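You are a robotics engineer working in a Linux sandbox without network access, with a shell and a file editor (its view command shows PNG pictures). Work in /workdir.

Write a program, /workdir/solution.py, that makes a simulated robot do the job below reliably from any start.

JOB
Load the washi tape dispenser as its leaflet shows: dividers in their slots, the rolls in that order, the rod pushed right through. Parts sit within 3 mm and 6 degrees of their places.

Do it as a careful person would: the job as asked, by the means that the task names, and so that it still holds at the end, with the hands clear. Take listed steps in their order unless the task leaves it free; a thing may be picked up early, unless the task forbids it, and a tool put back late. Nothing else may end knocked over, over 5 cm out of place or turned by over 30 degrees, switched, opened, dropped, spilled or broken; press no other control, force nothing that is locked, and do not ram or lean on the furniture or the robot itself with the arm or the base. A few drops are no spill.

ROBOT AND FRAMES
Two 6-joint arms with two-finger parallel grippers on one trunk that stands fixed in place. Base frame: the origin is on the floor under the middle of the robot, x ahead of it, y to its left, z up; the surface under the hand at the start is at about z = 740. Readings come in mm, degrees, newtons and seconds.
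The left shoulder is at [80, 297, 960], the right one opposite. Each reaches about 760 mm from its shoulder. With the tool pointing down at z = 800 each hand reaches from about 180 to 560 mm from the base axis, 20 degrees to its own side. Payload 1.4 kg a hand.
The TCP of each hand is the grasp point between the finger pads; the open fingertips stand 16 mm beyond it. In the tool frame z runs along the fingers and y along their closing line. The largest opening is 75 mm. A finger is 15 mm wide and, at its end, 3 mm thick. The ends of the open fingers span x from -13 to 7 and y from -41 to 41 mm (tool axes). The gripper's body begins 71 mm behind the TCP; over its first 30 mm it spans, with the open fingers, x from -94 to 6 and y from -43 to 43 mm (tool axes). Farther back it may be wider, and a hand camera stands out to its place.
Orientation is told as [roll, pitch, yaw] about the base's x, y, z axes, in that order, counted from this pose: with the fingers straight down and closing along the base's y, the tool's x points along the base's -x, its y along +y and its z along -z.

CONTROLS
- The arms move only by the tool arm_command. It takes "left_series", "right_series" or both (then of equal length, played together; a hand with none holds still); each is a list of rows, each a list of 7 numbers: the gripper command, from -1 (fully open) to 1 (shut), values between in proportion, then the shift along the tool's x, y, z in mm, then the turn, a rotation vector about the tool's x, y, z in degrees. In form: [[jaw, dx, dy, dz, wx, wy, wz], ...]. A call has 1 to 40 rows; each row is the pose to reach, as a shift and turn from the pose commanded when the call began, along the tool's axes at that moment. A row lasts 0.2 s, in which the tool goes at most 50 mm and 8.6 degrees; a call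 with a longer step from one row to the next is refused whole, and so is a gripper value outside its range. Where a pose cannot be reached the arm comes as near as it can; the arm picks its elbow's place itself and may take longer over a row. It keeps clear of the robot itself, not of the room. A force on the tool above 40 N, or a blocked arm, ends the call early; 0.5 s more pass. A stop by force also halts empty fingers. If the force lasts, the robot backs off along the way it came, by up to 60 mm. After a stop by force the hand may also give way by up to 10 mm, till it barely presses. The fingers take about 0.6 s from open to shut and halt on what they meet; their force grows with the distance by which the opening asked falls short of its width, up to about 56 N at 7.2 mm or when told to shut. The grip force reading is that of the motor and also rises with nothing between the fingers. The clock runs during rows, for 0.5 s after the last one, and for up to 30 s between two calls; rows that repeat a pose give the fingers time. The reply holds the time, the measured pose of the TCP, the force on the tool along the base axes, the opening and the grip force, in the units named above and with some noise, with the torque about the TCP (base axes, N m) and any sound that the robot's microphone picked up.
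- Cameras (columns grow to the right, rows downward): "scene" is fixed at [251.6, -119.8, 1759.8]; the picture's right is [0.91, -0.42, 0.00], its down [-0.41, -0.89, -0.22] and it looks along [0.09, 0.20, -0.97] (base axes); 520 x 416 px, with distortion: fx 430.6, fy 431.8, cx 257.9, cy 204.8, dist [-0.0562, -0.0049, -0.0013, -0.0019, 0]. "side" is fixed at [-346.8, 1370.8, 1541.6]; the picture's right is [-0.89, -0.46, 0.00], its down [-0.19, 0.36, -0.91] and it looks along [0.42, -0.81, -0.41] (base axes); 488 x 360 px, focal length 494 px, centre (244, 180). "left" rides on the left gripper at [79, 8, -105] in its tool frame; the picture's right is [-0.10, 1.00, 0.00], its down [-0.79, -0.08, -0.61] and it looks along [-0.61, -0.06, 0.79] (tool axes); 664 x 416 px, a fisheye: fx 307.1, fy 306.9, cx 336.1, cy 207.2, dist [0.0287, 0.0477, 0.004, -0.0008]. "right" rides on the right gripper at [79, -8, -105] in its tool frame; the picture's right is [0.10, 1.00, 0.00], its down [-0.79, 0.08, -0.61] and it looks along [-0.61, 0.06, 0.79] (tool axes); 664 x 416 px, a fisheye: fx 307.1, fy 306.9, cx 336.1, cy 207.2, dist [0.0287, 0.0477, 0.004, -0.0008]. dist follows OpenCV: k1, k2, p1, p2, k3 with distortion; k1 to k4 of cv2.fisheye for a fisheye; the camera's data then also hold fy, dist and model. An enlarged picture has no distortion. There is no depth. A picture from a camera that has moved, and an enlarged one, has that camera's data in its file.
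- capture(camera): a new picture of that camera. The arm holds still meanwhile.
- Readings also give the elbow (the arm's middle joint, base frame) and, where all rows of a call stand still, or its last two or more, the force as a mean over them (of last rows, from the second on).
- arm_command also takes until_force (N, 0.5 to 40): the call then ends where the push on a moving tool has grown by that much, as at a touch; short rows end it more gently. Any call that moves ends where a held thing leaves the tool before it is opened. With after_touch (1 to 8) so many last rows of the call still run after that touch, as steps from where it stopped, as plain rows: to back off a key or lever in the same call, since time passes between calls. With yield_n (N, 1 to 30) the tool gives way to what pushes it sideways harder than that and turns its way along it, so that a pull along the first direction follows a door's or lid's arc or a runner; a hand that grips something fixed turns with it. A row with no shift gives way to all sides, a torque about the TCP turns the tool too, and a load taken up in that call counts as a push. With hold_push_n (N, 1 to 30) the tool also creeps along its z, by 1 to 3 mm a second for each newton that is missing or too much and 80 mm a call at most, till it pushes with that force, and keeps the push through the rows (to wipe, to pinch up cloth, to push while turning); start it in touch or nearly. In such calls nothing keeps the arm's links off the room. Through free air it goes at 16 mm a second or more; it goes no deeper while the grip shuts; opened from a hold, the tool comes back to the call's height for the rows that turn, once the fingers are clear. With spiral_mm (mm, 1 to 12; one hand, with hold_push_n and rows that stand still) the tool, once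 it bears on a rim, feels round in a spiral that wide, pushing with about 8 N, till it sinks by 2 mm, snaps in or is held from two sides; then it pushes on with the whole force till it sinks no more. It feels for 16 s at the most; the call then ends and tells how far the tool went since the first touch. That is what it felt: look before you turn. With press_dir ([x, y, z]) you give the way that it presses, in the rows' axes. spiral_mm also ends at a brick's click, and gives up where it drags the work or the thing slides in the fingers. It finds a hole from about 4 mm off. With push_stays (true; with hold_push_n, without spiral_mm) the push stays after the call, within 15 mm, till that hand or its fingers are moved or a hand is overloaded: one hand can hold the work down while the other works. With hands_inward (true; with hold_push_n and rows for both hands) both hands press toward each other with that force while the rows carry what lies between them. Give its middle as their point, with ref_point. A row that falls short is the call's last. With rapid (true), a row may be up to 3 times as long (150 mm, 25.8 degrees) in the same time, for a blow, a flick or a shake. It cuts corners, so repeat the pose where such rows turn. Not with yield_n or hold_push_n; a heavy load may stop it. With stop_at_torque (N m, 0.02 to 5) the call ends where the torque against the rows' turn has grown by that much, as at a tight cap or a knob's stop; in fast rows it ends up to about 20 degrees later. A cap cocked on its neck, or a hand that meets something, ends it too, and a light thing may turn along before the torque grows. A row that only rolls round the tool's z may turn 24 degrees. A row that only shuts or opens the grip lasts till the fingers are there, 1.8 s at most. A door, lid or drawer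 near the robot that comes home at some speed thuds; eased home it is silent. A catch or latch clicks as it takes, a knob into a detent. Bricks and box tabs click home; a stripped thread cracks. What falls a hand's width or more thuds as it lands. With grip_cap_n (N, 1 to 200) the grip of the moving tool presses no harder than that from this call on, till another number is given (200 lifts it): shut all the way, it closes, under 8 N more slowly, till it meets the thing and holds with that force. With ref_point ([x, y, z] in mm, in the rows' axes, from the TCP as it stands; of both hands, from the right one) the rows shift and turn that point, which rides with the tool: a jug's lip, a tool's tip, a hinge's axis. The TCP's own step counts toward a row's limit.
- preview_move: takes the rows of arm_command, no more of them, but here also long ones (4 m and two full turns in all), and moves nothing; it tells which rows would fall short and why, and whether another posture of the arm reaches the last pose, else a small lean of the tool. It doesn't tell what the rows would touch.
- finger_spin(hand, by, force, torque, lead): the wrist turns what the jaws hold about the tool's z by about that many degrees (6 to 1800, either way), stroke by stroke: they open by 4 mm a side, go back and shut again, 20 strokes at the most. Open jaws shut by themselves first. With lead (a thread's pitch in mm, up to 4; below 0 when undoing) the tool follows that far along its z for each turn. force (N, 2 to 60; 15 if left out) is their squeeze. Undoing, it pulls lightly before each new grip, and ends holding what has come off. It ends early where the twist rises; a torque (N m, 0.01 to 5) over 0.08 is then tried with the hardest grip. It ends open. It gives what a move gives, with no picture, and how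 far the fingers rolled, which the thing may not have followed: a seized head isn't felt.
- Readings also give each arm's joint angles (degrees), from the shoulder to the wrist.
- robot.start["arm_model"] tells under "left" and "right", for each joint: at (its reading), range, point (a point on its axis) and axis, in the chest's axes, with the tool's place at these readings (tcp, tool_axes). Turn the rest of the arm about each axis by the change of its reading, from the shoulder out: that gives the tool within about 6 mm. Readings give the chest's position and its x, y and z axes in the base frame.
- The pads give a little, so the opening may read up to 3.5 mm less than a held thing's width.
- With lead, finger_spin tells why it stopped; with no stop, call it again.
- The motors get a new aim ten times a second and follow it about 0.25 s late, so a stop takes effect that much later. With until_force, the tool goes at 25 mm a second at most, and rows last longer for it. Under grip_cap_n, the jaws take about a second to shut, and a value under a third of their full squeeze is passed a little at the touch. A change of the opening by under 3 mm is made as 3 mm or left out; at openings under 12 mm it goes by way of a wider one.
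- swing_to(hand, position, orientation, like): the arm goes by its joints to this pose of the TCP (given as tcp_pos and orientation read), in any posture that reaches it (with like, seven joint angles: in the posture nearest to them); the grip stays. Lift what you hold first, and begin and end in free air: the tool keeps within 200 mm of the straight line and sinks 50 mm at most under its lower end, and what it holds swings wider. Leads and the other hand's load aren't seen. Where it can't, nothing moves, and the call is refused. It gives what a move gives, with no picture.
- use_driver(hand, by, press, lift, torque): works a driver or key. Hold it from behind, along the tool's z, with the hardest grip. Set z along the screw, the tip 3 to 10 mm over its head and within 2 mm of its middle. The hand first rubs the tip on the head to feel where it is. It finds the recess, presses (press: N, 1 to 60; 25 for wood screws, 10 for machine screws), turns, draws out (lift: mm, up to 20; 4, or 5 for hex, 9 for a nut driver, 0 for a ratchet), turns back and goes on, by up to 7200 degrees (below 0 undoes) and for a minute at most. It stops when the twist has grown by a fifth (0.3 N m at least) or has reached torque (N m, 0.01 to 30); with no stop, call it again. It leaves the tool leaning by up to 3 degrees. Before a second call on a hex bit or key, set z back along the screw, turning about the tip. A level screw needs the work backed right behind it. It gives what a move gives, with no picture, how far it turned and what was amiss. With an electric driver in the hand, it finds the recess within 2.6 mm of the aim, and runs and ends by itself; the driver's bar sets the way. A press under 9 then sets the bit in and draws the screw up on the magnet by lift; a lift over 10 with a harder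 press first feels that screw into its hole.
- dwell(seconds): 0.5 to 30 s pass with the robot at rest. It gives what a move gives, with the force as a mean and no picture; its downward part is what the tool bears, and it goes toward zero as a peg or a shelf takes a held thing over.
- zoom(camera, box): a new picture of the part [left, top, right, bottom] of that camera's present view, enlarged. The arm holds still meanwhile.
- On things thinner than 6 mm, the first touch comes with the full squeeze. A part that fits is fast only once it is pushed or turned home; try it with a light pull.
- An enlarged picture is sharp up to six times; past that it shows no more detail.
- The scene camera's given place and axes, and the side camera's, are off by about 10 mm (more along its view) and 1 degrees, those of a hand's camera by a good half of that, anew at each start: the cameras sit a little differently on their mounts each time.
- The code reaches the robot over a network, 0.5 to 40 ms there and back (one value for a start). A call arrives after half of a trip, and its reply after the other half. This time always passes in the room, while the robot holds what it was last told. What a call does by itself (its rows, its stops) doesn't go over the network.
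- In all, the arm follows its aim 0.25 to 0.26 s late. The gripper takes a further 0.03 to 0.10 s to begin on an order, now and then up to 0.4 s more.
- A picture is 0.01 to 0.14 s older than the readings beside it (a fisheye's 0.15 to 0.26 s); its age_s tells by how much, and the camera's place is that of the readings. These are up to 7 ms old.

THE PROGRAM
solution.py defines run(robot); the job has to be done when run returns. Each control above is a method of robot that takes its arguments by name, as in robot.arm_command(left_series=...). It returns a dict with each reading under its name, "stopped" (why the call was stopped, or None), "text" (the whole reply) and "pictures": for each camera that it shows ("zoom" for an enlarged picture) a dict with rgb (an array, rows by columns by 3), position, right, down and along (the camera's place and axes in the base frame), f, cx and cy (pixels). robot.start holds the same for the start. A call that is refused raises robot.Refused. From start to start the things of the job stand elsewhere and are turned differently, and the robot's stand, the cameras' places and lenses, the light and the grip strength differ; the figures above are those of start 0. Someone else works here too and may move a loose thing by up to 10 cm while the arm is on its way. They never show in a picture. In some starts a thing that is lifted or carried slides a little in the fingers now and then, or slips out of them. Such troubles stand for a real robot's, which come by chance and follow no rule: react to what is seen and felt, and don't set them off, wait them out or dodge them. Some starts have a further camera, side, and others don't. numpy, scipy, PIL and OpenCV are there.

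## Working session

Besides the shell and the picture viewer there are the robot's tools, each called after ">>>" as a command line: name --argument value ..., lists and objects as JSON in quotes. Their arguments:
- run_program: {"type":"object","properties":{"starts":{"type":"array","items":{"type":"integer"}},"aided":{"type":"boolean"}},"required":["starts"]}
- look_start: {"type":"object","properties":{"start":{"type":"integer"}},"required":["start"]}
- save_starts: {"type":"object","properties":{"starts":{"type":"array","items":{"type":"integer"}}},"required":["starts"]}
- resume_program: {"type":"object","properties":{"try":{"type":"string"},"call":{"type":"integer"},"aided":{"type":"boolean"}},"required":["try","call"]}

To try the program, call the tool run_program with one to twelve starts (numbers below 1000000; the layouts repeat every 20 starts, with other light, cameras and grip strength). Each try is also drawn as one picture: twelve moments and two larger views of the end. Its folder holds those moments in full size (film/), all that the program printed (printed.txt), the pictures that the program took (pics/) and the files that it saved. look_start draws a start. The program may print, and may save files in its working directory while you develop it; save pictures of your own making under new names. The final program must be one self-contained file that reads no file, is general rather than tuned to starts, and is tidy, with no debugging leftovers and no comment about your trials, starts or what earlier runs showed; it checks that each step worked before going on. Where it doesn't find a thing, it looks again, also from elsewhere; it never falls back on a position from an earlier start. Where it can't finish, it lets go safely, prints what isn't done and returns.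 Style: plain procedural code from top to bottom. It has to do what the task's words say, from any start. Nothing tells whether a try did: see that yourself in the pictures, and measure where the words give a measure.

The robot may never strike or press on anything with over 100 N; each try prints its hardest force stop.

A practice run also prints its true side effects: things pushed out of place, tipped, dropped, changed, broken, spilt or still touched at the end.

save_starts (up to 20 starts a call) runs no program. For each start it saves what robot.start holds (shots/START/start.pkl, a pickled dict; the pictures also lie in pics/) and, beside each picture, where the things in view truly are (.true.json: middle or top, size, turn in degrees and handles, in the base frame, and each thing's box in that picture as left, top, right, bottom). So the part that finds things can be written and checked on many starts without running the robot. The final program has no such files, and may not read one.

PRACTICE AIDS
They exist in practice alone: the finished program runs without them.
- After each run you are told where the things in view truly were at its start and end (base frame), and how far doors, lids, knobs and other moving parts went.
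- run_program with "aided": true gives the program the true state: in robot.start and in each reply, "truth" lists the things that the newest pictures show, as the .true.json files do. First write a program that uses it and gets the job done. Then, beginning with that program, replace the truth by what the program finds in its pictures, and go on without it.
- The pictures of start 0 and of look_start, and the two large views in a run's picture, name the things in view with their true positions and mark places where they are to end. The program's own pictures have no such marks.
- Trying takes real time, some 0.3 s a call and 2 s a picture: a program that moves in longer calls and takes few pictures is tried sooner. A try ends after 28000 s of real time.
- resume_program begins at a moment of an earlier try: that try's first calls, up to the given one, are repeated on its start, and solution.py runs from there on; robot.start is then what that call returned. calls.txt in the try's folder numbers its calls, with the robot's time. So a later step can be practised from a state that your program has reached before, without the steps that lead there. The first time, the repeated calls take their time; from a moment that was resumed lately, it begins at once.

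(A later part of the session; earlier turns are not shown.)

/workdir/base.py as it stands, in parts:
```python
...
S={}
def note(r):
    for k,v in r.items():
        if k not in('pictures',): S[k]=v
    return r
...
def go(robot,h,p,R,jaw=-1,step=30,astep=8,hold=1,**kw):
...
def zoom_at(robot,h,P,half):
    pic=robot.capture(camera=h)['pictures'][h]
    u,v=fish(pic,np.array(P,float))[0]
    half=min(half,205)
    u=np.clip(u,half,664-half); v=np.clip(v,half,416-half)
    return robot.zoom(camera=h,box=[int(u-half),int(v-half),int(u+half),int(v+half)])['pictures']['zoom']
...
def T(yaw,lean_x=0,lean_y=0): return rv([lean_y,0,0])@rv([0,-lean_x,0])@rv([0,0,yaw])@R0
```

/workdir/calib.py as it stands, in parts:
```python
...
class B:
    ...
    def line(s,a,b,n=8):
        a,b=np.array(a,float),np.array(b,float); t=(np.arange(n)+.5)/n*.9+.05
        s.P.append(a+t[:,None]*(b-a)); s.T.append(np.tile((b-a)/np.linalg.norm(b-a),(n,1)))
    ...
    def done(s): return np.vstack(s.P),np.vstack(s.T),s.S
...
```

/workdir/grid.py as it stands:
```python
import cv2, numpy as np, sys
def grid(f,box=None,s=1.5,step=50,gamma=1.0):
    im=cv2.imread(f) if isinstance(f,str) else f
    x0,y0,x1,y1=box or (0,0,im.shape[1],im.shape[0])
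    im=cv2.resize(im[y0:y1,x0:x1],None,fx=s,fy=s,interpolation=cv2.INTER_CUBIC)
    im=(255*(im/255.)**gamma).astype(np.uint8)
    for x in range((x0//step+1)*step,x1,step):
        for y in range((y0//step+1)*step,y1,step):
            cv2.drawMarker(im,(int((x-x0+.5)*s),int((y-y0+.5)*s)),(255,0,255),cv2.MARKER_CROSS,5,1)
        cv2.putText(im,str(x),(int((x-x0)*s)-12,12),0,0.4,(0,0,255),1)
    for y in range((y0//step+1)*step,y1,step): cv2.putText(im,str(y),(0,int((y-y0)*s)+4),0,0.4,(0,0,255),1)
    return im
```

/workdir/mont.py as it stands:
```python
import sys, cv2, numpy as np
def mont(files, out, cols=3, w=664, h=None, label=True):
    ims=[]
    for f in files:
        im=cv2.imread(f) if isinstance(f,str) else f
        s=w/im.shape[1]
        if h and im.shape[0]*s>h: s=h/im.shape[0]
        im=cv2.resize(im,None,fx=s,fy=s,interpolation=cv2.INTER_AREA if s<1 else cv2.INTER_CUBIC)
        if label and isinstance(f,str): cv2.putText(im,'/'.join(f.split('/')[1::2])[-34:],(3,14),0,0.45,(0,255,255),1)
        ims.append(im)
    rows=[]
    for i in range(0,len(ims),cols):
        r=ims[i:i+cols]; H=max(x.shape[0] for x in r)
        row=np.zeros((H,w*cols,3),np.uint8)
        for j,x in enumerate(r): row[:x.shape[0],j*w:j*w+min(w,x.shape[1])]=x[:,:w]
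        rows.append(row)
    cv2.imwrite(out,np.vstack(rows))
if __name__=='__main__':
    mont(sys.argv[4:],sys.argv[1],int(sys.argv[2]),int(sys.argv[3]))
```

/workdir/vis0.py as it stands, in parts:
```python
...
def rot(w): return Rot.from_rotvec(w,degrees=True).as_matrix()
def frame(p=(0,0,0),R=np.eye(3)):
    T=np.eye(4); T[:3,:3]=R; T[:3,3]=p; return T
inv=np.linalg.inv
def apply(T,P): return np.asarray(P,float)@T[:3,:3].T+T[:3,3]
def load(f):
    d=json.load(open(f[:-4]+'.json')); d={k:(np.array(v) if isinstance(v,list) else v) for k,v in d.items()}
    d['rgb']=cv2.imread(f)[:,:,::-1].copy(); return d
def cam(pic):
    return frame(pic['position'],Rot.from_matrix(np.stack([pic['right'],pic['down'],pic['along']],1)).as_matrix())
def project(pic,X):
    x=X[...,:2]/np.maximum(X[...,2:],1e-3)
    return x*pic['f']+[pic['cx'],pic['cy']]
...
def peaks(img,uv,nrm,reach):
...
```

View /workdir/v/a.png

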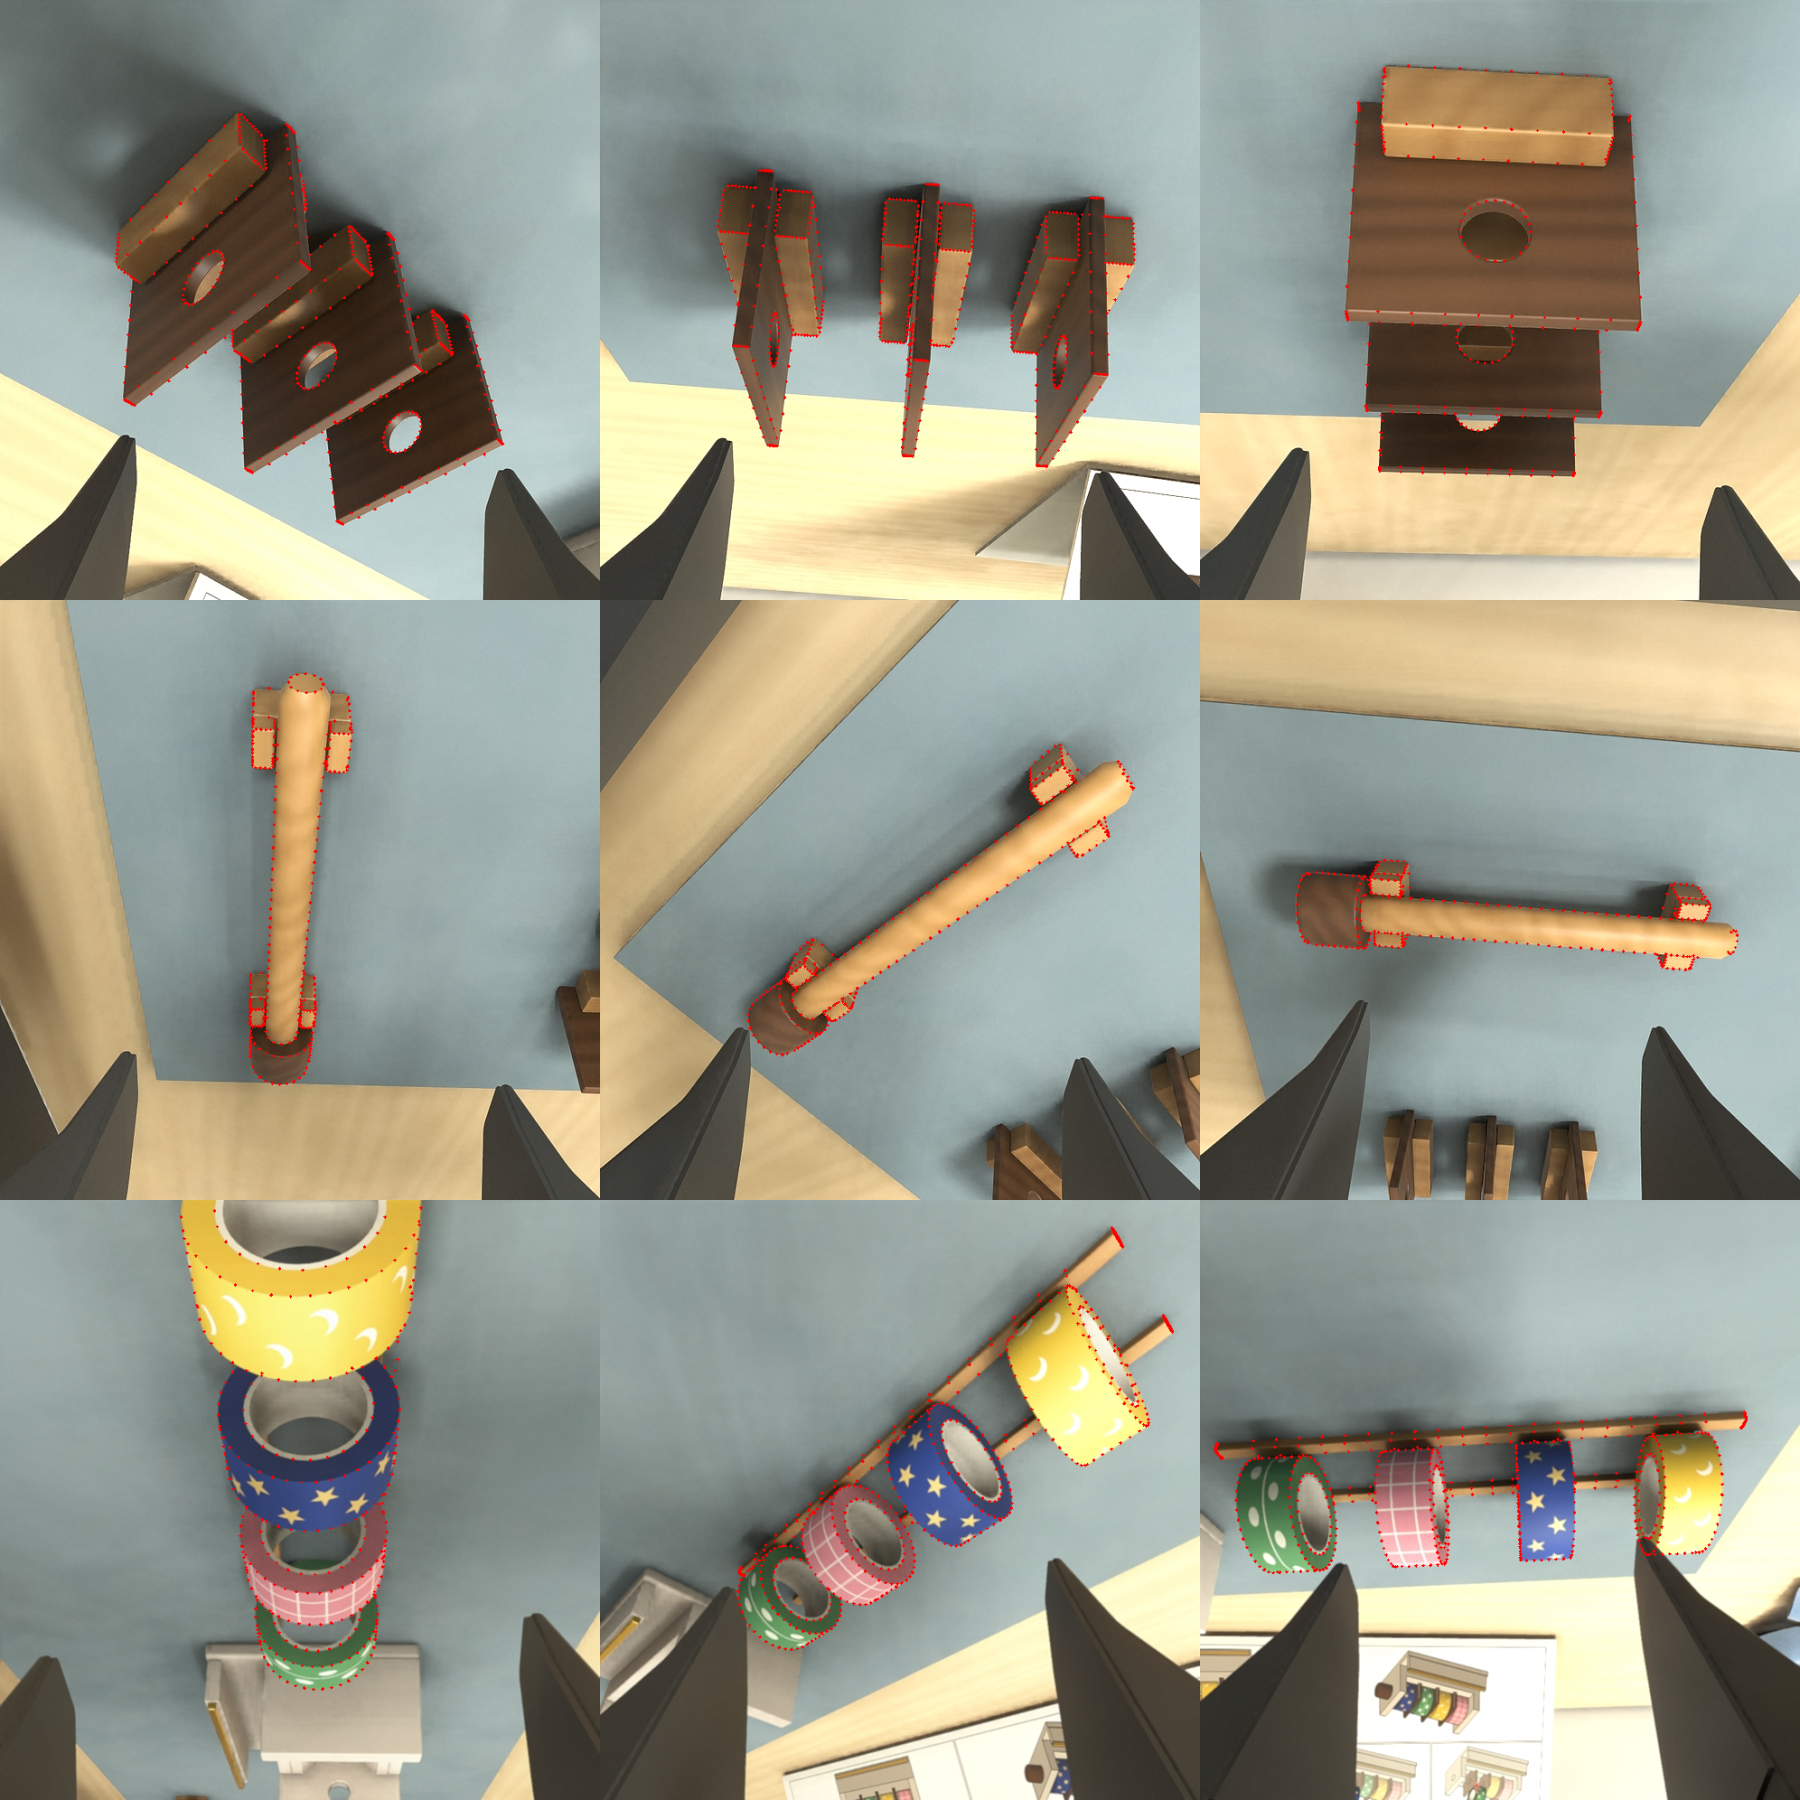

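```bash
cd /workdir; cat base.py > solution.py; cat >> solution.py <<'EOF'
def run(robot):
    note(robot.start)
    go(robot,'left',[300,300,980],T(0))
    go(robot,'right',[300,-300,980],T(0))
    for h in('left','right'):
        robot.zoom(camera=h,box=[216,110,456,350])
    for jaw in (0,):
        note(robot.arm_command(left_series=[[jaw,0,0,0,0,0,0]]*4,right_series=[[jaw,0,0,0,0,0,0]]*4))
        print(S['left_width'],S['right_width'])
        for h in('left','right'):
            robot.zoom(camera=h,box=[216,110,456,350])
    if abs(robot.start['pictures']['scene']['position'][0]-568.4)<25:
        go(robot,'right',[380,-130,850],T(0),jaw=-1)
        go(robot,'left',[400,60,930],T(-90,0,-65))
        zoom_at(robot,'left',[395,-130,880],55)
        go(robot,'right',[380,-130,850],T(90),jaw=-1)
        zoom_at(robot,'left',[380,-130,880],70)
        zoom_at(robot,'left',[380,-180,930],90)
EOF
```

```text
(no output)
```

>>> run_program --starts '[3,0,1,2,4,5,6,7]'

```text
start 3: the program ran to its end; ended at 14 s after 16 calls; force stops 0; side effects: none; picture: runs/005_start3/film.png
truly, at the start (base frame, mm): wooden divider middle [384.0, -304.0, 772.0], turned -90.0 degrees; wooden divider middle [384.0, -344.0, 772.0], turned -90.0 degrees; wooden divider middle [384.0, -384.0, 772.0], turned -90.0 degrees; pink washi roll middle [354.0, 92.0, 771.0], turned 0.0 degrees; yellow washi roll middle [354.0, 196.0, 771.0], turned 0.0 degrees; green washi roll middle [354.0, 40.0, 771.0], turned 0.0 degrees; blue washi roll middle [354.0, 144.0, 771.0], turned 0.0 degrees; knobbed rod middle [249.0, -341.0, 766.0], turned 1.0 degrees; tape dispenser middle [350.0, -84.0, 776.0], turned -90.0 degrees; tape project board middle [334.0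, -104.0, 753.0], turned -90.0 degrees; dispenser leaflet middle [662.0, -58.0, 873.0], turned -99.0 degrees
truly, at the end (base frame, mm): wooden divider middle [384.0, -304.0, 772.0], turned -90.0 degrees; wooden divider middle [384.0, -344.0, 772.0], turned -90.0 degrees; wooden divider middle [384.0, -384.0, 772.0], turned -90.0 degrees; pink washi roll middle [354.0, 92.0, 771.0], turned 0.0 degrees; yellow washi roll middle [354.0, 196.0, 771.0], turned 0.0 degrees; green washi roll middle [354.0, 40.0, 771.0], turned 0.0 degrees; blue washi roll middle [354.0, 144.0, 771.0], turned 0.0 degrees; knobbed rod middle [249.0, -341.0, 766.0], turned 1.0 degrees; tape dispenser middle [350.0, -84.0, 776.0], turned -90.0 degrees; tape project board middle [334.0, -104.0, 753.0], turned -90.0 degrees; dispenser leaflet middle [662.0, -58.0, 873.0], turned -99.0 degrees; painting cloth middle [561.0, 407.0, 760.0], its own corners [[543.0, 404.0, 741.0], [502.0, 326.0, 747.0], [606.0, 377.0, 741.0], [656.0, 513.0, 758.0]], 29% lying open
left go [300 300 980] err [0.9 0.8 0.8] [ 0.2 -0.4  0. ] F [-1.5, 0.5, -0.6] w 75.1 None [0.0, 2.4, 0.0, 101.9, 75.3, 90.2, 0.0]
right go [ 300 -300  980] err [ 1.3  0.2 -1.2] [ 0.   0.2 -0.1] F [2.0, 0.0, 0.9] w 75.1 None [0.0, 3.0, 0.0, 101.8, 75.4, 90.0, 0.2]
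38.1 38.1
right go [ 380 -130  850] err [-1.7  0.4  3.4] [0.1 0.1 0.2] F [-4.9, -2.4, 0.4] w 75.1 None [25.1, 33.1, 0.0, 91.0, 55.9, 89.8, 24.9]
left go [400  60 930] err [ 0.5 -0.3 -0.8] [-0.2  0.1  0. ] F [-4.8, -0.9, 0.0] w 75.1 None [17.6, 15.7, 0.0, 114.7, 16.5, 30.1, -52.8]
right go [ 380 -130  850] err [-0.6 -0.7 -1.9] [-0.2 -0.1 -0.2] F [2.8, 1.1, -0.4] w 75.1 None [33.8, 30.2, 0.0, 96.9, 52.9, 90.2, -56.0]

start 0: the program ran to its end; ended at 5 s after 7 calls; force stops 0; side effects: none; picture: runs/005_start0/film.png
truly, at the start (base frame, mm): wooden divider middle [384.0, -154.0, 772.0], turned -90.0 degrees; wooden divider middle [384.0, -194.0, 772.0], turned -90.0 degrees; wooden divider middle [384.0, -234.0, 772.0], turned -90.0 degrees; pink washi roll middle [354.0, 242.0, 771.0], turned 0.0 degrees; yellow washi roll middle [354.0, 346.0, 771.0], turned 0.0 degrees; green washi roll middle [354.0, 190.0, 771.0], turned 0.0 degrees; blue washi roll middle [354.0, 294.0, 771.0], turned 0.0 degrees; knobbed rod middle [249.0, -191.0, 766.0], turned 1.0 degrees; tape project board middle [334.0, 46.0, 753.0], turned -90.0 degrees; tape dispenser middle [350.0, 66.0, 776.0], turned -90.0 degrees; dispenser leaflet middle [655.0, -1.0, 873.0], turned -101.0 degrees
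truly, at the end (base frame, mm): wooden divider middle [384.0, -154.0, 772.0], turned -90.0 degrees; wooden divider middle [384.0, -194.0, 772.0], turned -90.0 degrees; wooden divider middle [384.0, -234.0, 772.0], turned -90.0 degrees; pink washi roll middle [354.0, 242.0, 771.0], turned 0.0 degrees; yellow washi roll middle [354.0, 346.0, 771.0], turned 0.0 degrees; green washi roll middle [354.0, 190.0, 771.0], turned 0.0 degrees; blue washi roll middle [354.0, 294.0, 771.0], turned 0.0 degrees; knobbed rod middle [249.0, -191.0, 766.0], turned 1.0 degrees; tape dispenser middle [350.0, 66.0, 776.0], turned -90.0 degrees; tape project board middle [334.0, 46.0, 753.0], turned -90.0 degrees; painting cloth middle [561.0, 557.0, 760.0], its own corners [[543.0, 554.0, 741.0], [502.0, 476.0, 747.0], [606.0, 527.0, 741.0], [655.0, 663.0, 758.0]], 29% lying open
left go [300 300 980] err [-1.5  0.4 -1.2] [0.3 0.  0.1] F [2.0, 0.0, 1.2] w 75.0 None [0.1, 2.2, 0.0, 102.6, 75.2, 90.3, 0.2]
right go [ 300 -300  980] err [-0.9 -1.4 -1.6] [-0.4 -0.3  0.1] F [-1.9, 0.4, -1.0] w 75.0 None [0.0, 2.1, 0.0, 102.7, 74.8, 90.3, -0.1]
38.1 38.1

start 1: the program ran to its end; ended at 6 s after 7 calls; force stops 0; side effects: none; picture: runs/005_start1/film.png
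truly, at the start (base frame, mm): wooden divider middle [434.0, -204.0, 772.0], turned -90.0 degrees; wooden divider middle [434.0, -244.0, 772.0], turned -90.0 degrees; wooden divider middle [434.0, -284.0, 772.0], turned -90.0 degrees; pink washi roll middle [404.0, 192.0, 771.0], turned 0.0 degrees; yellow washi roll middle [404.0, 296.0, 771.0], turned 0.0 degrees; green washi roll middle [404.0, 140.0, 771.0], turned 0.0 degrees; blue washi roll middle [404.0, 244.0, 771.0], turned 0.0 degrees; knobbed rod middle [299.0, -241.0, 766.0], turned 1.0 degrees; tape dispenser middle [400.0, 16.0, 776.0], turned -90.0 degrees; tape project board middle [384.0, -4.0, 753.0], turned -90.0 degrees; dispenser leaflet middle [663.0, 2.0, 873.0], turned -93.0 degrees
truly, at the end (base frame, mm): wooden divider middle [434.0, -204.0, 772.0], turned -90.0 degrees; wooden divider middle [434.0, -244.0, 772.0], turned -90.0 degrees; wooden divider middle [434.0, -284.0, 772.0], turned -90.0 degrees; pink washi roll middle [404.0, 192.0, 771.0], turned 0.0 degrees; yellow washi roll middle [404.0, 296.0, 771.0], turned 0.0 degrees; green washi roll middle [404.0, 140.0, 771.0], turned 0.0 degrees; blue washi roll middle [404.0, 244.0, 771.0], turned 0.0 degrees; knobbed rod middle [299.0, -241.0, 766.0], turned 1.0 degrees; tape dispenser middle [400.0, 16.0, 776.0], turned -90.0 degrees; tape project board middle [384.0, -4.0, 753.0], turned -90.0 degrees; painting cloth middle [611.0, 507.0, 760.0], its own corners [[593.0, 504.0, 741.0], [552.0, 426.0, 747.0], [656.0, 477.0, 741.0], [706.0, 613.0, 758.0]], 29% lying open
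left go [300 300 980] err [ 0.5  1.  -0.4] [ 0.3 -0.1  0.1] F [1.8, -0.2, 0.0] w 75.0 None [0.0, 2.5, 0.0, 102.0, 75.3, 90.3, 0.1]
right go [ 300 -300  980] err [ 0.1 -0.3  1.2] [ 0.   0.2 -0.2] F [1.8, 0.8, 0.9] w 75.0 None [-0.1, 2.7, 0.0, 101.6, 75.9, 90.0, 0.1]
38.0 38.0

start 2: the program ran to its end; ended at 5 s after 7 calls; force stops 0; side effects: none; picture: runs/005_start2/film.png
truly, at the start (base frame, mm): wooden divider middle [484.0, -154.0, 772.0], turned -90.0 degrees; wooden divider middle [484.0, -194.0, 772.0], turned -90.0 degrees; wooden divider middle [484.0, -234.0, 772.0], turned -90.0 degrees; pink washi roll middle [454.0, 242.0, 771.0], turned 0.0 degrees; yellow washi roll middle [454.0, 346.0, 771.0], turned 0.0 degrees; green washi roll middle [454.0, 190.0, 771.0], turned 0.0 degrees; blue washi roll middle [454.0, 294.0, 771.0], turned 0.0 degrees; knobbed rod middle [349.0, -191.0, 766.0], turned 1.0 degrees; tape dispenser middle [450.0, 66.0, 776.0], turned -90.0 degrees; tape project board middle [434.0, 46.0, 753.0], turned -90.0 degrees
truly, at the end (base frame, mm): wooden divider middle [484.0, -154.0, 772.0], turned -90.0 degrees; wooden divider middle [484.0, -194.0, 772.0], turned -90.0 degrees; wooden divider middle [484.0, -234.0, 772.0], turned -90.0 degrees; pink washi roll middle [454.0, 242.0, 771.0], turned 0.0 degrees; yellow washi roll middle [454.0, 346.0, 771.0], turned 0.0 degrees; green washi roll middle [454.0, 190.0, 771.0], turned 0.0 degrees; blue washi roll middle [454.0, 294.0, 771.0], turned 0.0 degrees; knobbed rod middle [349.0, -191.0, 766.0], turned 1.0 degrees; tape dispenser middle [450.0, 66.0, 776.0], turned -90.0 degrees; tape project board middle [434.0, 46.0, 753.0],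 turned -90.0 degrees
left go [300 300 980] err [-0.1  0.4 -0.8] [-0.1  0.   0. ] F [1.2, -0.3, -0.1] w 75.0 None [-0.1, 2.5, 0.0, 102.2, 75.3, 89.9, -0.1]
right go [ 300 -300  980] err [-0.6 -0.3  0.1] [-0.1 -0.2  0.2] F [0.4, -0.1, 0.0] w 75.0 None [0.0, 2.3, 0.0, 102.2, 75.3, 90.1, -0.2]
38.1 38.1

start 4: the program ran to its end; ended at 6 s after 7 calls; force stops 0; side effects: none; picture: runs/005_start4/film.png
truly, at the start (base frame, mm): wooden divider middle [384.0, -254.0, 772.0], turned -90.0 degrees; wooden divider middle [384.0, -294.0, 772.0], turned -90.0 degrees; wooden divider middle [384.0, -334.0, 772.0], turned -90.0 degrees; pink washi roll middle [354.0, 142.0, 771.0], turned 0.0 degrees; yellow washi roll middle [354.0, 246.0, 771.0], turned 0.0 degrees; green washi roll middle [354.0, 90.0, 771.0], turned 0.0 degrees; blue washi roll middle [354.0, 194.0, 771.0], turned 0.0 degrees; knobbed rod middle [249.0, -291.0, 766.0], turned 1.0 degrees; tape dispenser middle [350.0, -34.0, 776.0], turned -90.0 degrees; tape project board middle [334.0, -54.0, 753.0], turned -90.0 degrees; dispenser leaflet middle [621.0, -9.0, 873.0], turned -94.0 degrees
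truly, at the end (base frame, mm): wooden divider middle [384.0, -254.0, 772.0], turned -90.0 degrees; wooden divider middle [384.0, -294.0, 772.0], turned -90.0 degrees; wooden divider middle [384.0, -334.0, 772.0], turned -90.0 degrees; pink washi roll middle [354.0, 142.0, 771.0], turned 0.0 degrees; yellow washi roll middle [354.0, 246.0, 771.0], turned 0.0 degrees; green washi roll middle [354.0, 90.0, 771.0], turned 0.0 degrees; blue washi roll middle [354.0, 194.0, 771.0], turned 0.0 degrees; knobbed rod middle [249.0, -291.0, 766.0], turned 1.0 degrees; tape project board middle [334.0, -54.0, 753.0], turned -90.0 degrees; tape dispenser middle [350.0, -34.0, 776.0], turned -90.0 degrees; painting cloth middle [561.0, 457.0, 760.0], its own corners [[543.0, 454.0, 741.0], [502.0, 376.0, 747.0], [606.0, 427.0, 741.0], [655.0, 563.0, 758.0]], 29% lying open
left go [300 300 980] err [-0.9  1.6  0.2] [ 0.2 -0.1  0. ] F [2.7, 0.0, 1.3] w 75.0 None [-0.2, 2.3, 0.0, 102.2, 75.4, 90.2, -0.2]
right go [ 300 -300  980] err [-0.3 -0.3  1. ] [-0.4 -0.1 -0.1] F [-0.3, 1.1, 0.3] w 75.0 None [0.2, 2.4, 0.0, 101.9, 75.6, 90.4, 0.3]
38.1 38.1

start 5: the program ran to its end; ended at 6 s after 7 calls; force stops 0; side effects: none; picture: runs/005_start5/film.png
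truly, at the start (base frame, mm): wooden divider middle [384.0, -154.0, 772.0], turned -90.0 degrees; wooden divider middle [384.0, -194.0, 772.0], turned -90.0 degrees; wooden divider middle [384.0, -234.0, 772.0], turned -90.0 degrees; pink washi roll middle [354.0, 242.0, 771.0], turned 0.0 degrees; yellow washi roll middle [354.0, 346.0, 771.0], turned 0.0 degrees; green washi roll middle [354.0, 190.0, 771.0], turned 0.0 degrees; blue washi roll middle [354.0, 294.0, 771.0], turned 0.0 degrees; knobbed rod middle [249.0, -191.0, 766.0], turned 1.0 degrees; tape dispenser middle [350.0, 66.0, 776.0], turned -90.0 degrees; tape project board middle [334.0, 46.0, 753.0], turned -90.0 degrees; dispenser leaflet middle [646.0, 178.0, 873.0], turned -101.0 degrees
truly, at the end (base frame, mm): wooden divider middle [384.0, -154.0, 772.0], turned -90.0 degrees; wooden divider middle [384.0, -194.0, 772.0], turned -90.0 degrees; wooden divider middle [384.0, -234.0, 772.0], turned -90.0 degrees; pink washi roll middle [354.0, 242.0, 771.0], turned 0.0 degrees; yellow washi roll middle [354.0, 346.0, 771.0], turned 0.0 degrees; green washi roll middle [354.0, 190.0, 771.0], turned 0.0 degrees; blue washi roll middle [354.0, 294.0, 771.0], turned 0.0 degrees; knobbed rod middle [249.0, -191.0, 766.0], turned 1.0 degrees; tape dispenser middle [350.0, 66.0, 776.0], turned -90.0 degrees; tape project board middle [334.0, 46.0, 753.0], turned -90.0 degrees; dispenser leaflet middle [646.0, 178.0, 873.0], turned -101.0 degrees; painting cloth middle [561.0, 557.0, 760.0], its own corners [[543.0, 554.0, 741.0], [502.0, 476.0, 747.0], [606.0, 527.0, 741.0], [656.0, 663.0, 758.0]], 29% lying open
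left go [300 300 980] err [-1.3  0.2 -0.7] [0.1 0.1 0.1] F [3.2, -0.7, 1.4] w 75.1 None [0.0, 2.4, 0.0, 102.4, 75.3, 90.1, 0.0]
right go [ 300 -300  980] err [ 1.3 -0.6 -3.1] [-0.2  0.  -0.1] F [-1.3, 0.1, -2.2] w 75.1 None [-0.1, 2.8, 0.0, 102.4, 74.7, 90.2, 0.1]
38.0 38.0

start 6: the program ran to its end; ended at 5 s after 7 calls; force stops 0; side effects: none; picture: runs/005_start6/film.png
truly, at the start (base frame, mm): wooden divider middle [434.0, -204.0, 772.0], turned -90.0 degrees; wooden divider middle [434.0, -244.0, 772.0], turned -90.0 degrees; wooden divider middle [434.0, -284.0, 772.0], turned -90.0 degrees; pink washi roll middle [404.0, 192.0, 771.0], turned 0.0 degrees; yellow washi roll middle [404.0, 296.0, 771.0], turned 0.0 degrees; green washi roll middle [404.0, 140.0, 771.0], turned 0.0 degrees; blue washi roll middle [404.0, 244.0, 771.0], turned 0.0 degrees; knobbed rod middle [299.0, -241.0, 766.0], turned 1.0 degrees; tape project board middle [384.0, -4.0, 753.0], turned -90.0 degrees; tape dispenser middle [400.0, 16.0, 776.0], turned -90.0 degrees; dispenser leaflet middle [654.0, 28.0, 873.0], turned -94.0 degrees
truly, at the end (base frame, mm): wooden divider middle [434.0, -204.0, 772.0], turned -90.0 degrees; wooden divider middle [434.0, -244.0, 772.0], turned -90.0 degrees; wooden divider middle [434.0, -284.0, 772.0], turned -90.0 degrees; pink washi roll middle [404.0, 192.0, 771.0], turned 0.0 degrees; yellow washi roll middle [404.0, 296.0, 771.0], turned 0.0 degrees; green washi roll middle [404.0, 140.0, 771.0], turned 0.0 degrees; blue washi roll middle [404.0, 244.0, 771.0], turned 0.0 degrees; knobbed rod middle [299.0, -241.0, 766.0], turned 1.0 degrees; tape dispenser middle [400.0, 16.0, 776.0], turned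 -90.0 degrees; tape project board middle [384.0, -4.0, 753.0], turned -90.0 degrees; painting cloth middle [611.0, 507.0, 760.0], its own corners [[593.0, 504.0, 741.0], [552.0, 426.0, 747.0], [656.0, 477.0, 741.0], [706.0, 613.0, 758.0]], 29% lying open
left go [300 300 980] err [-1.6 -0.5 -1. ] [ 0.2 -0.1  0. ] F [1.6, -0.3, 0.3] w 74.9 None [0.2, 2.2, 0.0, 102.6, 75.2, 90.2, 0.2]
right go [ 300 -300  980] err [-0.2  2.  -0.8] [-0.1  0.1 -0.1] F [0.8, -0.2, -0.4] w 74.9 None [0.5, 2.6, 0.0, 102.2, 75.3, 90.1, 0.6]
37.9 37.9

start 7: the program ran to its end; ended at 6 s after 7 calls; force stops 0; side effects: none; picture: runs/005_start7/film.png
truly, at the start (base frame, mm): wooden divider middle [384.0, -254.0, 772.0], turned -90.0 degrees; wooden divider middle [384.0, -294.0, 772.0], turned -90.0 degrees; wooden divider middle [384.0, -334.0, 772.0], turned -90.0 degrees; pink washi roll middle [354.0, 142.0, 771.0], turned 0.0 degrees; yellow washi roll middle [354.0, 246.0, 771.0], turned 0.0 degrees; green washi roll middle [354.0, 90.0, 771.0], turned 0.0 degrees; blue washi roll middle [354.0, 194.0, 771.0], turned 0.0 degrees; knobbed rod middle [249.0, -291.0, 766.0], turned 1.0 degrees; tape dispenser middle [350.0, -34.0, 776.0], turned -90.0 degrees; tape project board middle [334.0, -54.0, 753.0], turned -90.0 degrees; dispenser leaflet middle [658.0, -118.0, 873.0], turned -77.0 degrees
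truly, at the end (base frame, mm): wooden divider middle [384.0, -254.0, 772.0], turned -90.0 degrees; wooden divider middle [384.0, -294.0, 772.0], turned -90.0 degrees; wooden divider middle [384.0, -334.0, 772.0], turned -90.0 degrees; pink washi roll middle [354.0, 142.0, 771.0], turned 0.0 degrees; yellow washi roll middle [354.0, 246.0, 771.0], turned 0.0 degrees; green washi roll middle [354.0, 90.0, 771.0], turned 0.0 degrees; blue washi roll middle [354.0, 194.0, 771.0], turned 0.0 degrees; knobbed rod middle [249.0, -291.0, 766.0], turned 1.0 degrees; tape project board middle [334.0, -54.0, 753.0], turned -90.0 degrees; tape dispenser middle [350.0, -34.0, 776.0], turned -90.0 degrees; painting cloth middle [561.0, 457.0, 760.0], its own corners [[543.0, 454.0, 741.0], [502.0, 376.0, 747.0], [606.0, 427.0, 741.0], [656.0, 563.0, 758.0]], 29% lying open; dispenser leaflet middle [658.0, -118.0, 873.0], turned -77.0 degrees
left go [300 300 980] err [ 0.3  2.1 -0.7] [0.4 0.1 0.1] F [-2.4, 0.1, -1.5] w 75.1 None [-0.2, 2.7, 0.0, 102.0, 75.5, 90.4, -0.1]
right go [ 300 -300  980] err [-0.9 -0.9  1. ] [-0.3  0.2  0. ] F [-0.5, -0.1, -0.2] w 75.1 None [0.0, 2.5, 0.0, 101.8, 75.9, 90.3, 0.0]
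38.0 38.0
```

```bash
cd /workdir; ls runs/005_start3/pics/*zoom.png | tr '\n' ' '; python3 -c "
from grid import *
from mont import mont
import glob
Z=sorted(glob.glob('runs/005_start3/pics/*zoom.png'))
mont([grid(Z[i],None,1,gamma=.55) for i in (1,3,4,5,6)]+[grid(sorted(glob.glob('runs/005_start4/pics/*zoom.png'))[0],None,1,gamma=.55)],'v/a.png',3,600)
"; for f in runs/005_start3/pics/*zoom.json; do cat $f; echo; done | sed -n '2p;5p'
```

```text
runs/005_start3/pics/003_zoom.png runs/005_start3/pics/004_zoom.png runs/005_start3/pics/007_zoom.png runs/005_start3/pics/008_zoom.png runs/005_start3/pics/013_zoom.png runs/005_start3/pics/016_zoom.png runs/005_start3/pics/018_zoom.png {"position": [221.6, -307.8, 1085.4], "right": [-0.0946, 0.9955, -0.0013], "down": [0.7889, 0.0759, 0.6097], "along": [0.6071, 0.0566, -0.7925], "f": 758.3, "cx": 332.2, "cy": 263.9, "age_s": 0.191}
{"position": [407.4, 186.8, 901.7], "right": [0.9955, -0.0403, 0.0857], "down": [-0.0745, 0.2257, 0.9713], "along": [-0.0585, -0.9734, 0.2217], "f": 1673.7, "cx": 344.6, "cy": 856.8, "age_s": 0.231}
```

View /workdir/v/a.png

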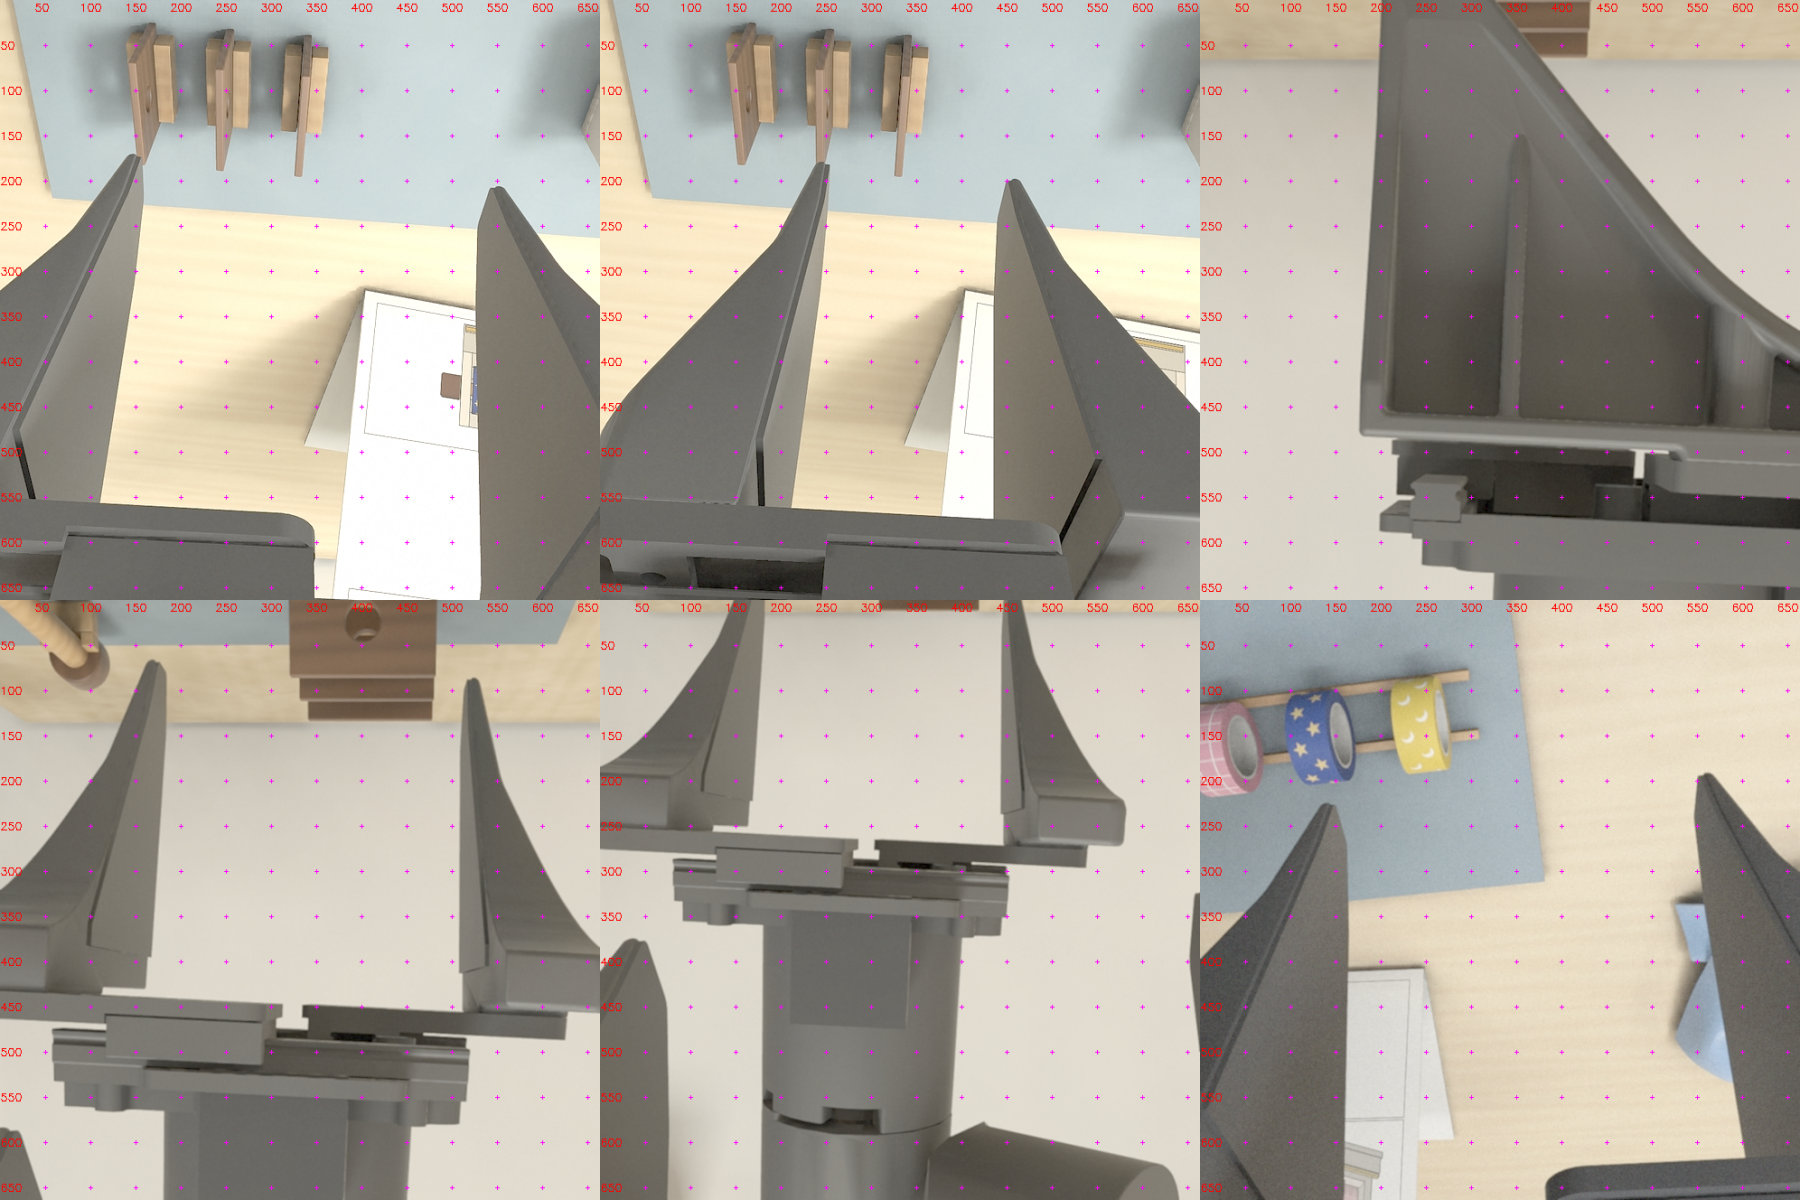

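```bash
cd /workdir; cat > calib3.py <<'EOF'
from calib import *
import pickle,glob
from mont import mont
R0=np.diag([-1.,1,-1])
MT={}
for h in('left','right'):
    L=[]
    for s in range(20):
        d=pickle.load(open(f'shots/{s}/start.pkl','rb'))
        Tt=frame(d[h+'_tcp_pos'],Rot.from_euler('xyz',d[h+'_orientation'],degrees=True).as_matrix()@R0)
        M=inv(Tt)@cam(d['pictures'][h]); L.append(np.r_[M[:3,3],Rot.from_matrix(M[:3,:3]).as_rotvec(degrees=True)])
    L=np.array(L); print(h,L.mean(0).round(2),L.std(0).round(2)); MT[h]=frame(L.mean(0)[:3],rot(L.mean(0)[3:]))
def fing(p,w):
    b=B(); g=type('g',(),p)
    for s in(-1,1):
        Y=lambda t:s*(w/2+t)
        b.line((g.x0,Y(0),g.zt),(g.x1,Y(0),-50),24); b.line((g.x0,Y(0),g.zt),(g.x2,Y(0),g.zt),8)
        b.line((g.x2,Y(0),g.zt),(g.x2,Y(g.t0),g.zt),4)
        b.line((g.x2,Y(g.t0),g.zt),(g.x3,Y(g.t1),g.zk),12); b.line((g.x3,Y(g.t1),g.zk),(g.x4,Y(g.t2),-35),12)
    return b.done()[:2]
p=dict(x0=-2,x1=-45,x2=6,zt=16,t0=3,x3=6,t1=7,zk=-6,x4=6,t2=18)
free=['x0','x1','x2','t0','t1','zk','t2']
sets=[]
for s in range(8):
    Z=sorted(glob.glob(f'runs/005_start{s}/pics/*zoom.png'))
    for i,h in enumerate(('left','right')):
        ps=[load(Z[i]),load(Z[i+2])]
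        for q in ps: q['img']=cv2.GaussianBlur(60*np.log(q['rgb'].astype(np.float32)+20),(0,0),.8)
        sets.append([h,ps,np.zeros(6)])
W=(75,38.05)
def Tof(h,x): return inv(MT[h]@frame(x[:3],rot(x[3:])))
for st in sets:
    h,ps,_=st; best=None
    dark=[(cv2.GaussianBlur(q['rgb'].max(2),(0,0),1)<75).astype(np.float32) for q in ps]
    G=[cv2.GaussianBlur(np.clip(np.hypot(cv2.Sobel(q['img'].mean(2),-1,1,0),cv2.Sobel(q['img'].mean(2),-1,0,1))/60,0,1),(0,0),3) for q in ps]
    Ps=[fing(p,w)[0] for w in W]
    for dx in np.arange(-9,9.1,1):
        for dy in np.arange(-9,9.1,1):
            for dz in np.arange(-10,10.1,2.5):
                x=np.array([dx,dy,dz,0,0,0]); T=Tof(h,x); sc=0
                for q,g,P in zip(ps,G,Ps):
                    I=np.clip(project(q,apply(T,P)),0,663).astype(int); sc+=g[I[:,1],I[:,0]].sum()
                if best is None or sc>best[0]: best=(sc,x)
    st[2]=best[1]
for reach in(20,14,10,7,5,4,3):
    obs=[]
    for h,ps,x in sets:
        for q,w in zip(ps,W):
            T=Tof(h,x); P,Tn=fing(p,w); uv=project(q,apply(T,P)); t=project(q,apply(T,P+Tn*.1))-uv
            n=t[:,::-1]*[1,-1]/np.linalg.norm(t,axis=1)[:,None]; off,m=peaks(q['img'],uv,n,reach+2)
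            sc=m*np.exp(-.5*(off/(reach*.7))**2); j=sc.argmax(1); ii=np.arange(len(j)); q['all']=uv
            ok=(uv.min(1)>4)&(uv.max(1)<659)&(m[ii,j]>8); obs.append((ok,(uv+n*off[ii,j][:,None])[ok],n[ok]))
    def res(X):
        pp=dict(p); pp.update(zip(free,X[:len(free)])); xs=X[len(free):].reshape(-1,6); out=[]; Ps=[fing(pp,w)[0] for w in W]
        for i,(h,ps,_) in enumerate(sets):
            T=Tof(h,xs[i])
            for k in(0,1):
                ok,tg,n=obs[2*i+k]; out.append(((project(ps[k],apply(T,Ps[k][ok]))-tg)*n).sum(1))
        return np.concatenate(out+[(xs/[8,8,8,1,1,1]).ravel(),xs.mean(0)*[1,1,1,8,8,8]*.5])
    r=least_squares(res,np.r_[[p[k] for k in free],np.ravel([s[2] for s in sets])],loss='soft_l1',f_scale=1,max_nfev=8)
    p.update(zip(free,r.x[:len(free)]))
    for s,x in zip(sets,r.x[len(free):].reshape(-1,6)): s[2]=x
print(np.median(abs(r.fun)),{k:round(float(v),2) for k,v in p.items()})
X=np.array([s[2] for s in sets]); print(X.round(1)[:8]); print(X.mean(0).round(2),X.std(0).round(2))
ims=[]
for s in sets[:3]:
    for q in s[1]:
        im=(255*(q['rgb'][:,:,::-1]/255.)**.6).astype(np.uint8)
        for u,v in q['all']: cv2.circle(im,(int(u*16),int(v*16)),20,(0,0,255),-1,shift=4)
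        ims.append(im[140:520])
mont(ims[:4],'v/a.png',2,664)
EOF
time python3 calib3.py
```

```text
left [  79.24    8.07 -104.79  -28.43  -31.35   91.79] [0.99 0.81 0.48 0.06 0.06 0.06]
right [  78.88   -7.57 -105.77  -30.55  -27.73   81.12] [0.94 0.59 1.08 0.06 0.07 0.06]
0.34064149005012156 {'x0': -7.65, 'x1': -52.63, 'x2': 5.49, 'zt': 16.0, 't0': 2.79, 'x3': 6.0, 't1': 7.31, 'zk': -11.8, 'x4': 6.0, 't2': 16.99}
[[-4.   0.5 -1.8  0.6  0.1 -0.2]
 [ 0.7  0.4  6.4  0.3 -0.  -0.7]
 [ 5.7  4.  -4.2  0.2 -0.5 -0.1]
 [ 1.7 -4.   6.2  0.6  0.2 -0. ]
 [ 2.7 -0.6 -0.4  0.4 -0.5 -0.2]
 [-5.2 -0.2  5.2  0.5 -0.  -0.1]
 [ 2.1  3.7 13.6 -0.  -0.3  0.1]
 [-4.7 -2.  -4.9 -0.1  0.5 -0.4]]
[-0.33 -0.91  1.08  0.25  0.01 -0.04] [3.05 3.22 6.02 0.38 0.31 0.37]
real	0m10.962s
user	0m14.404s
sys	0m0.322s
```

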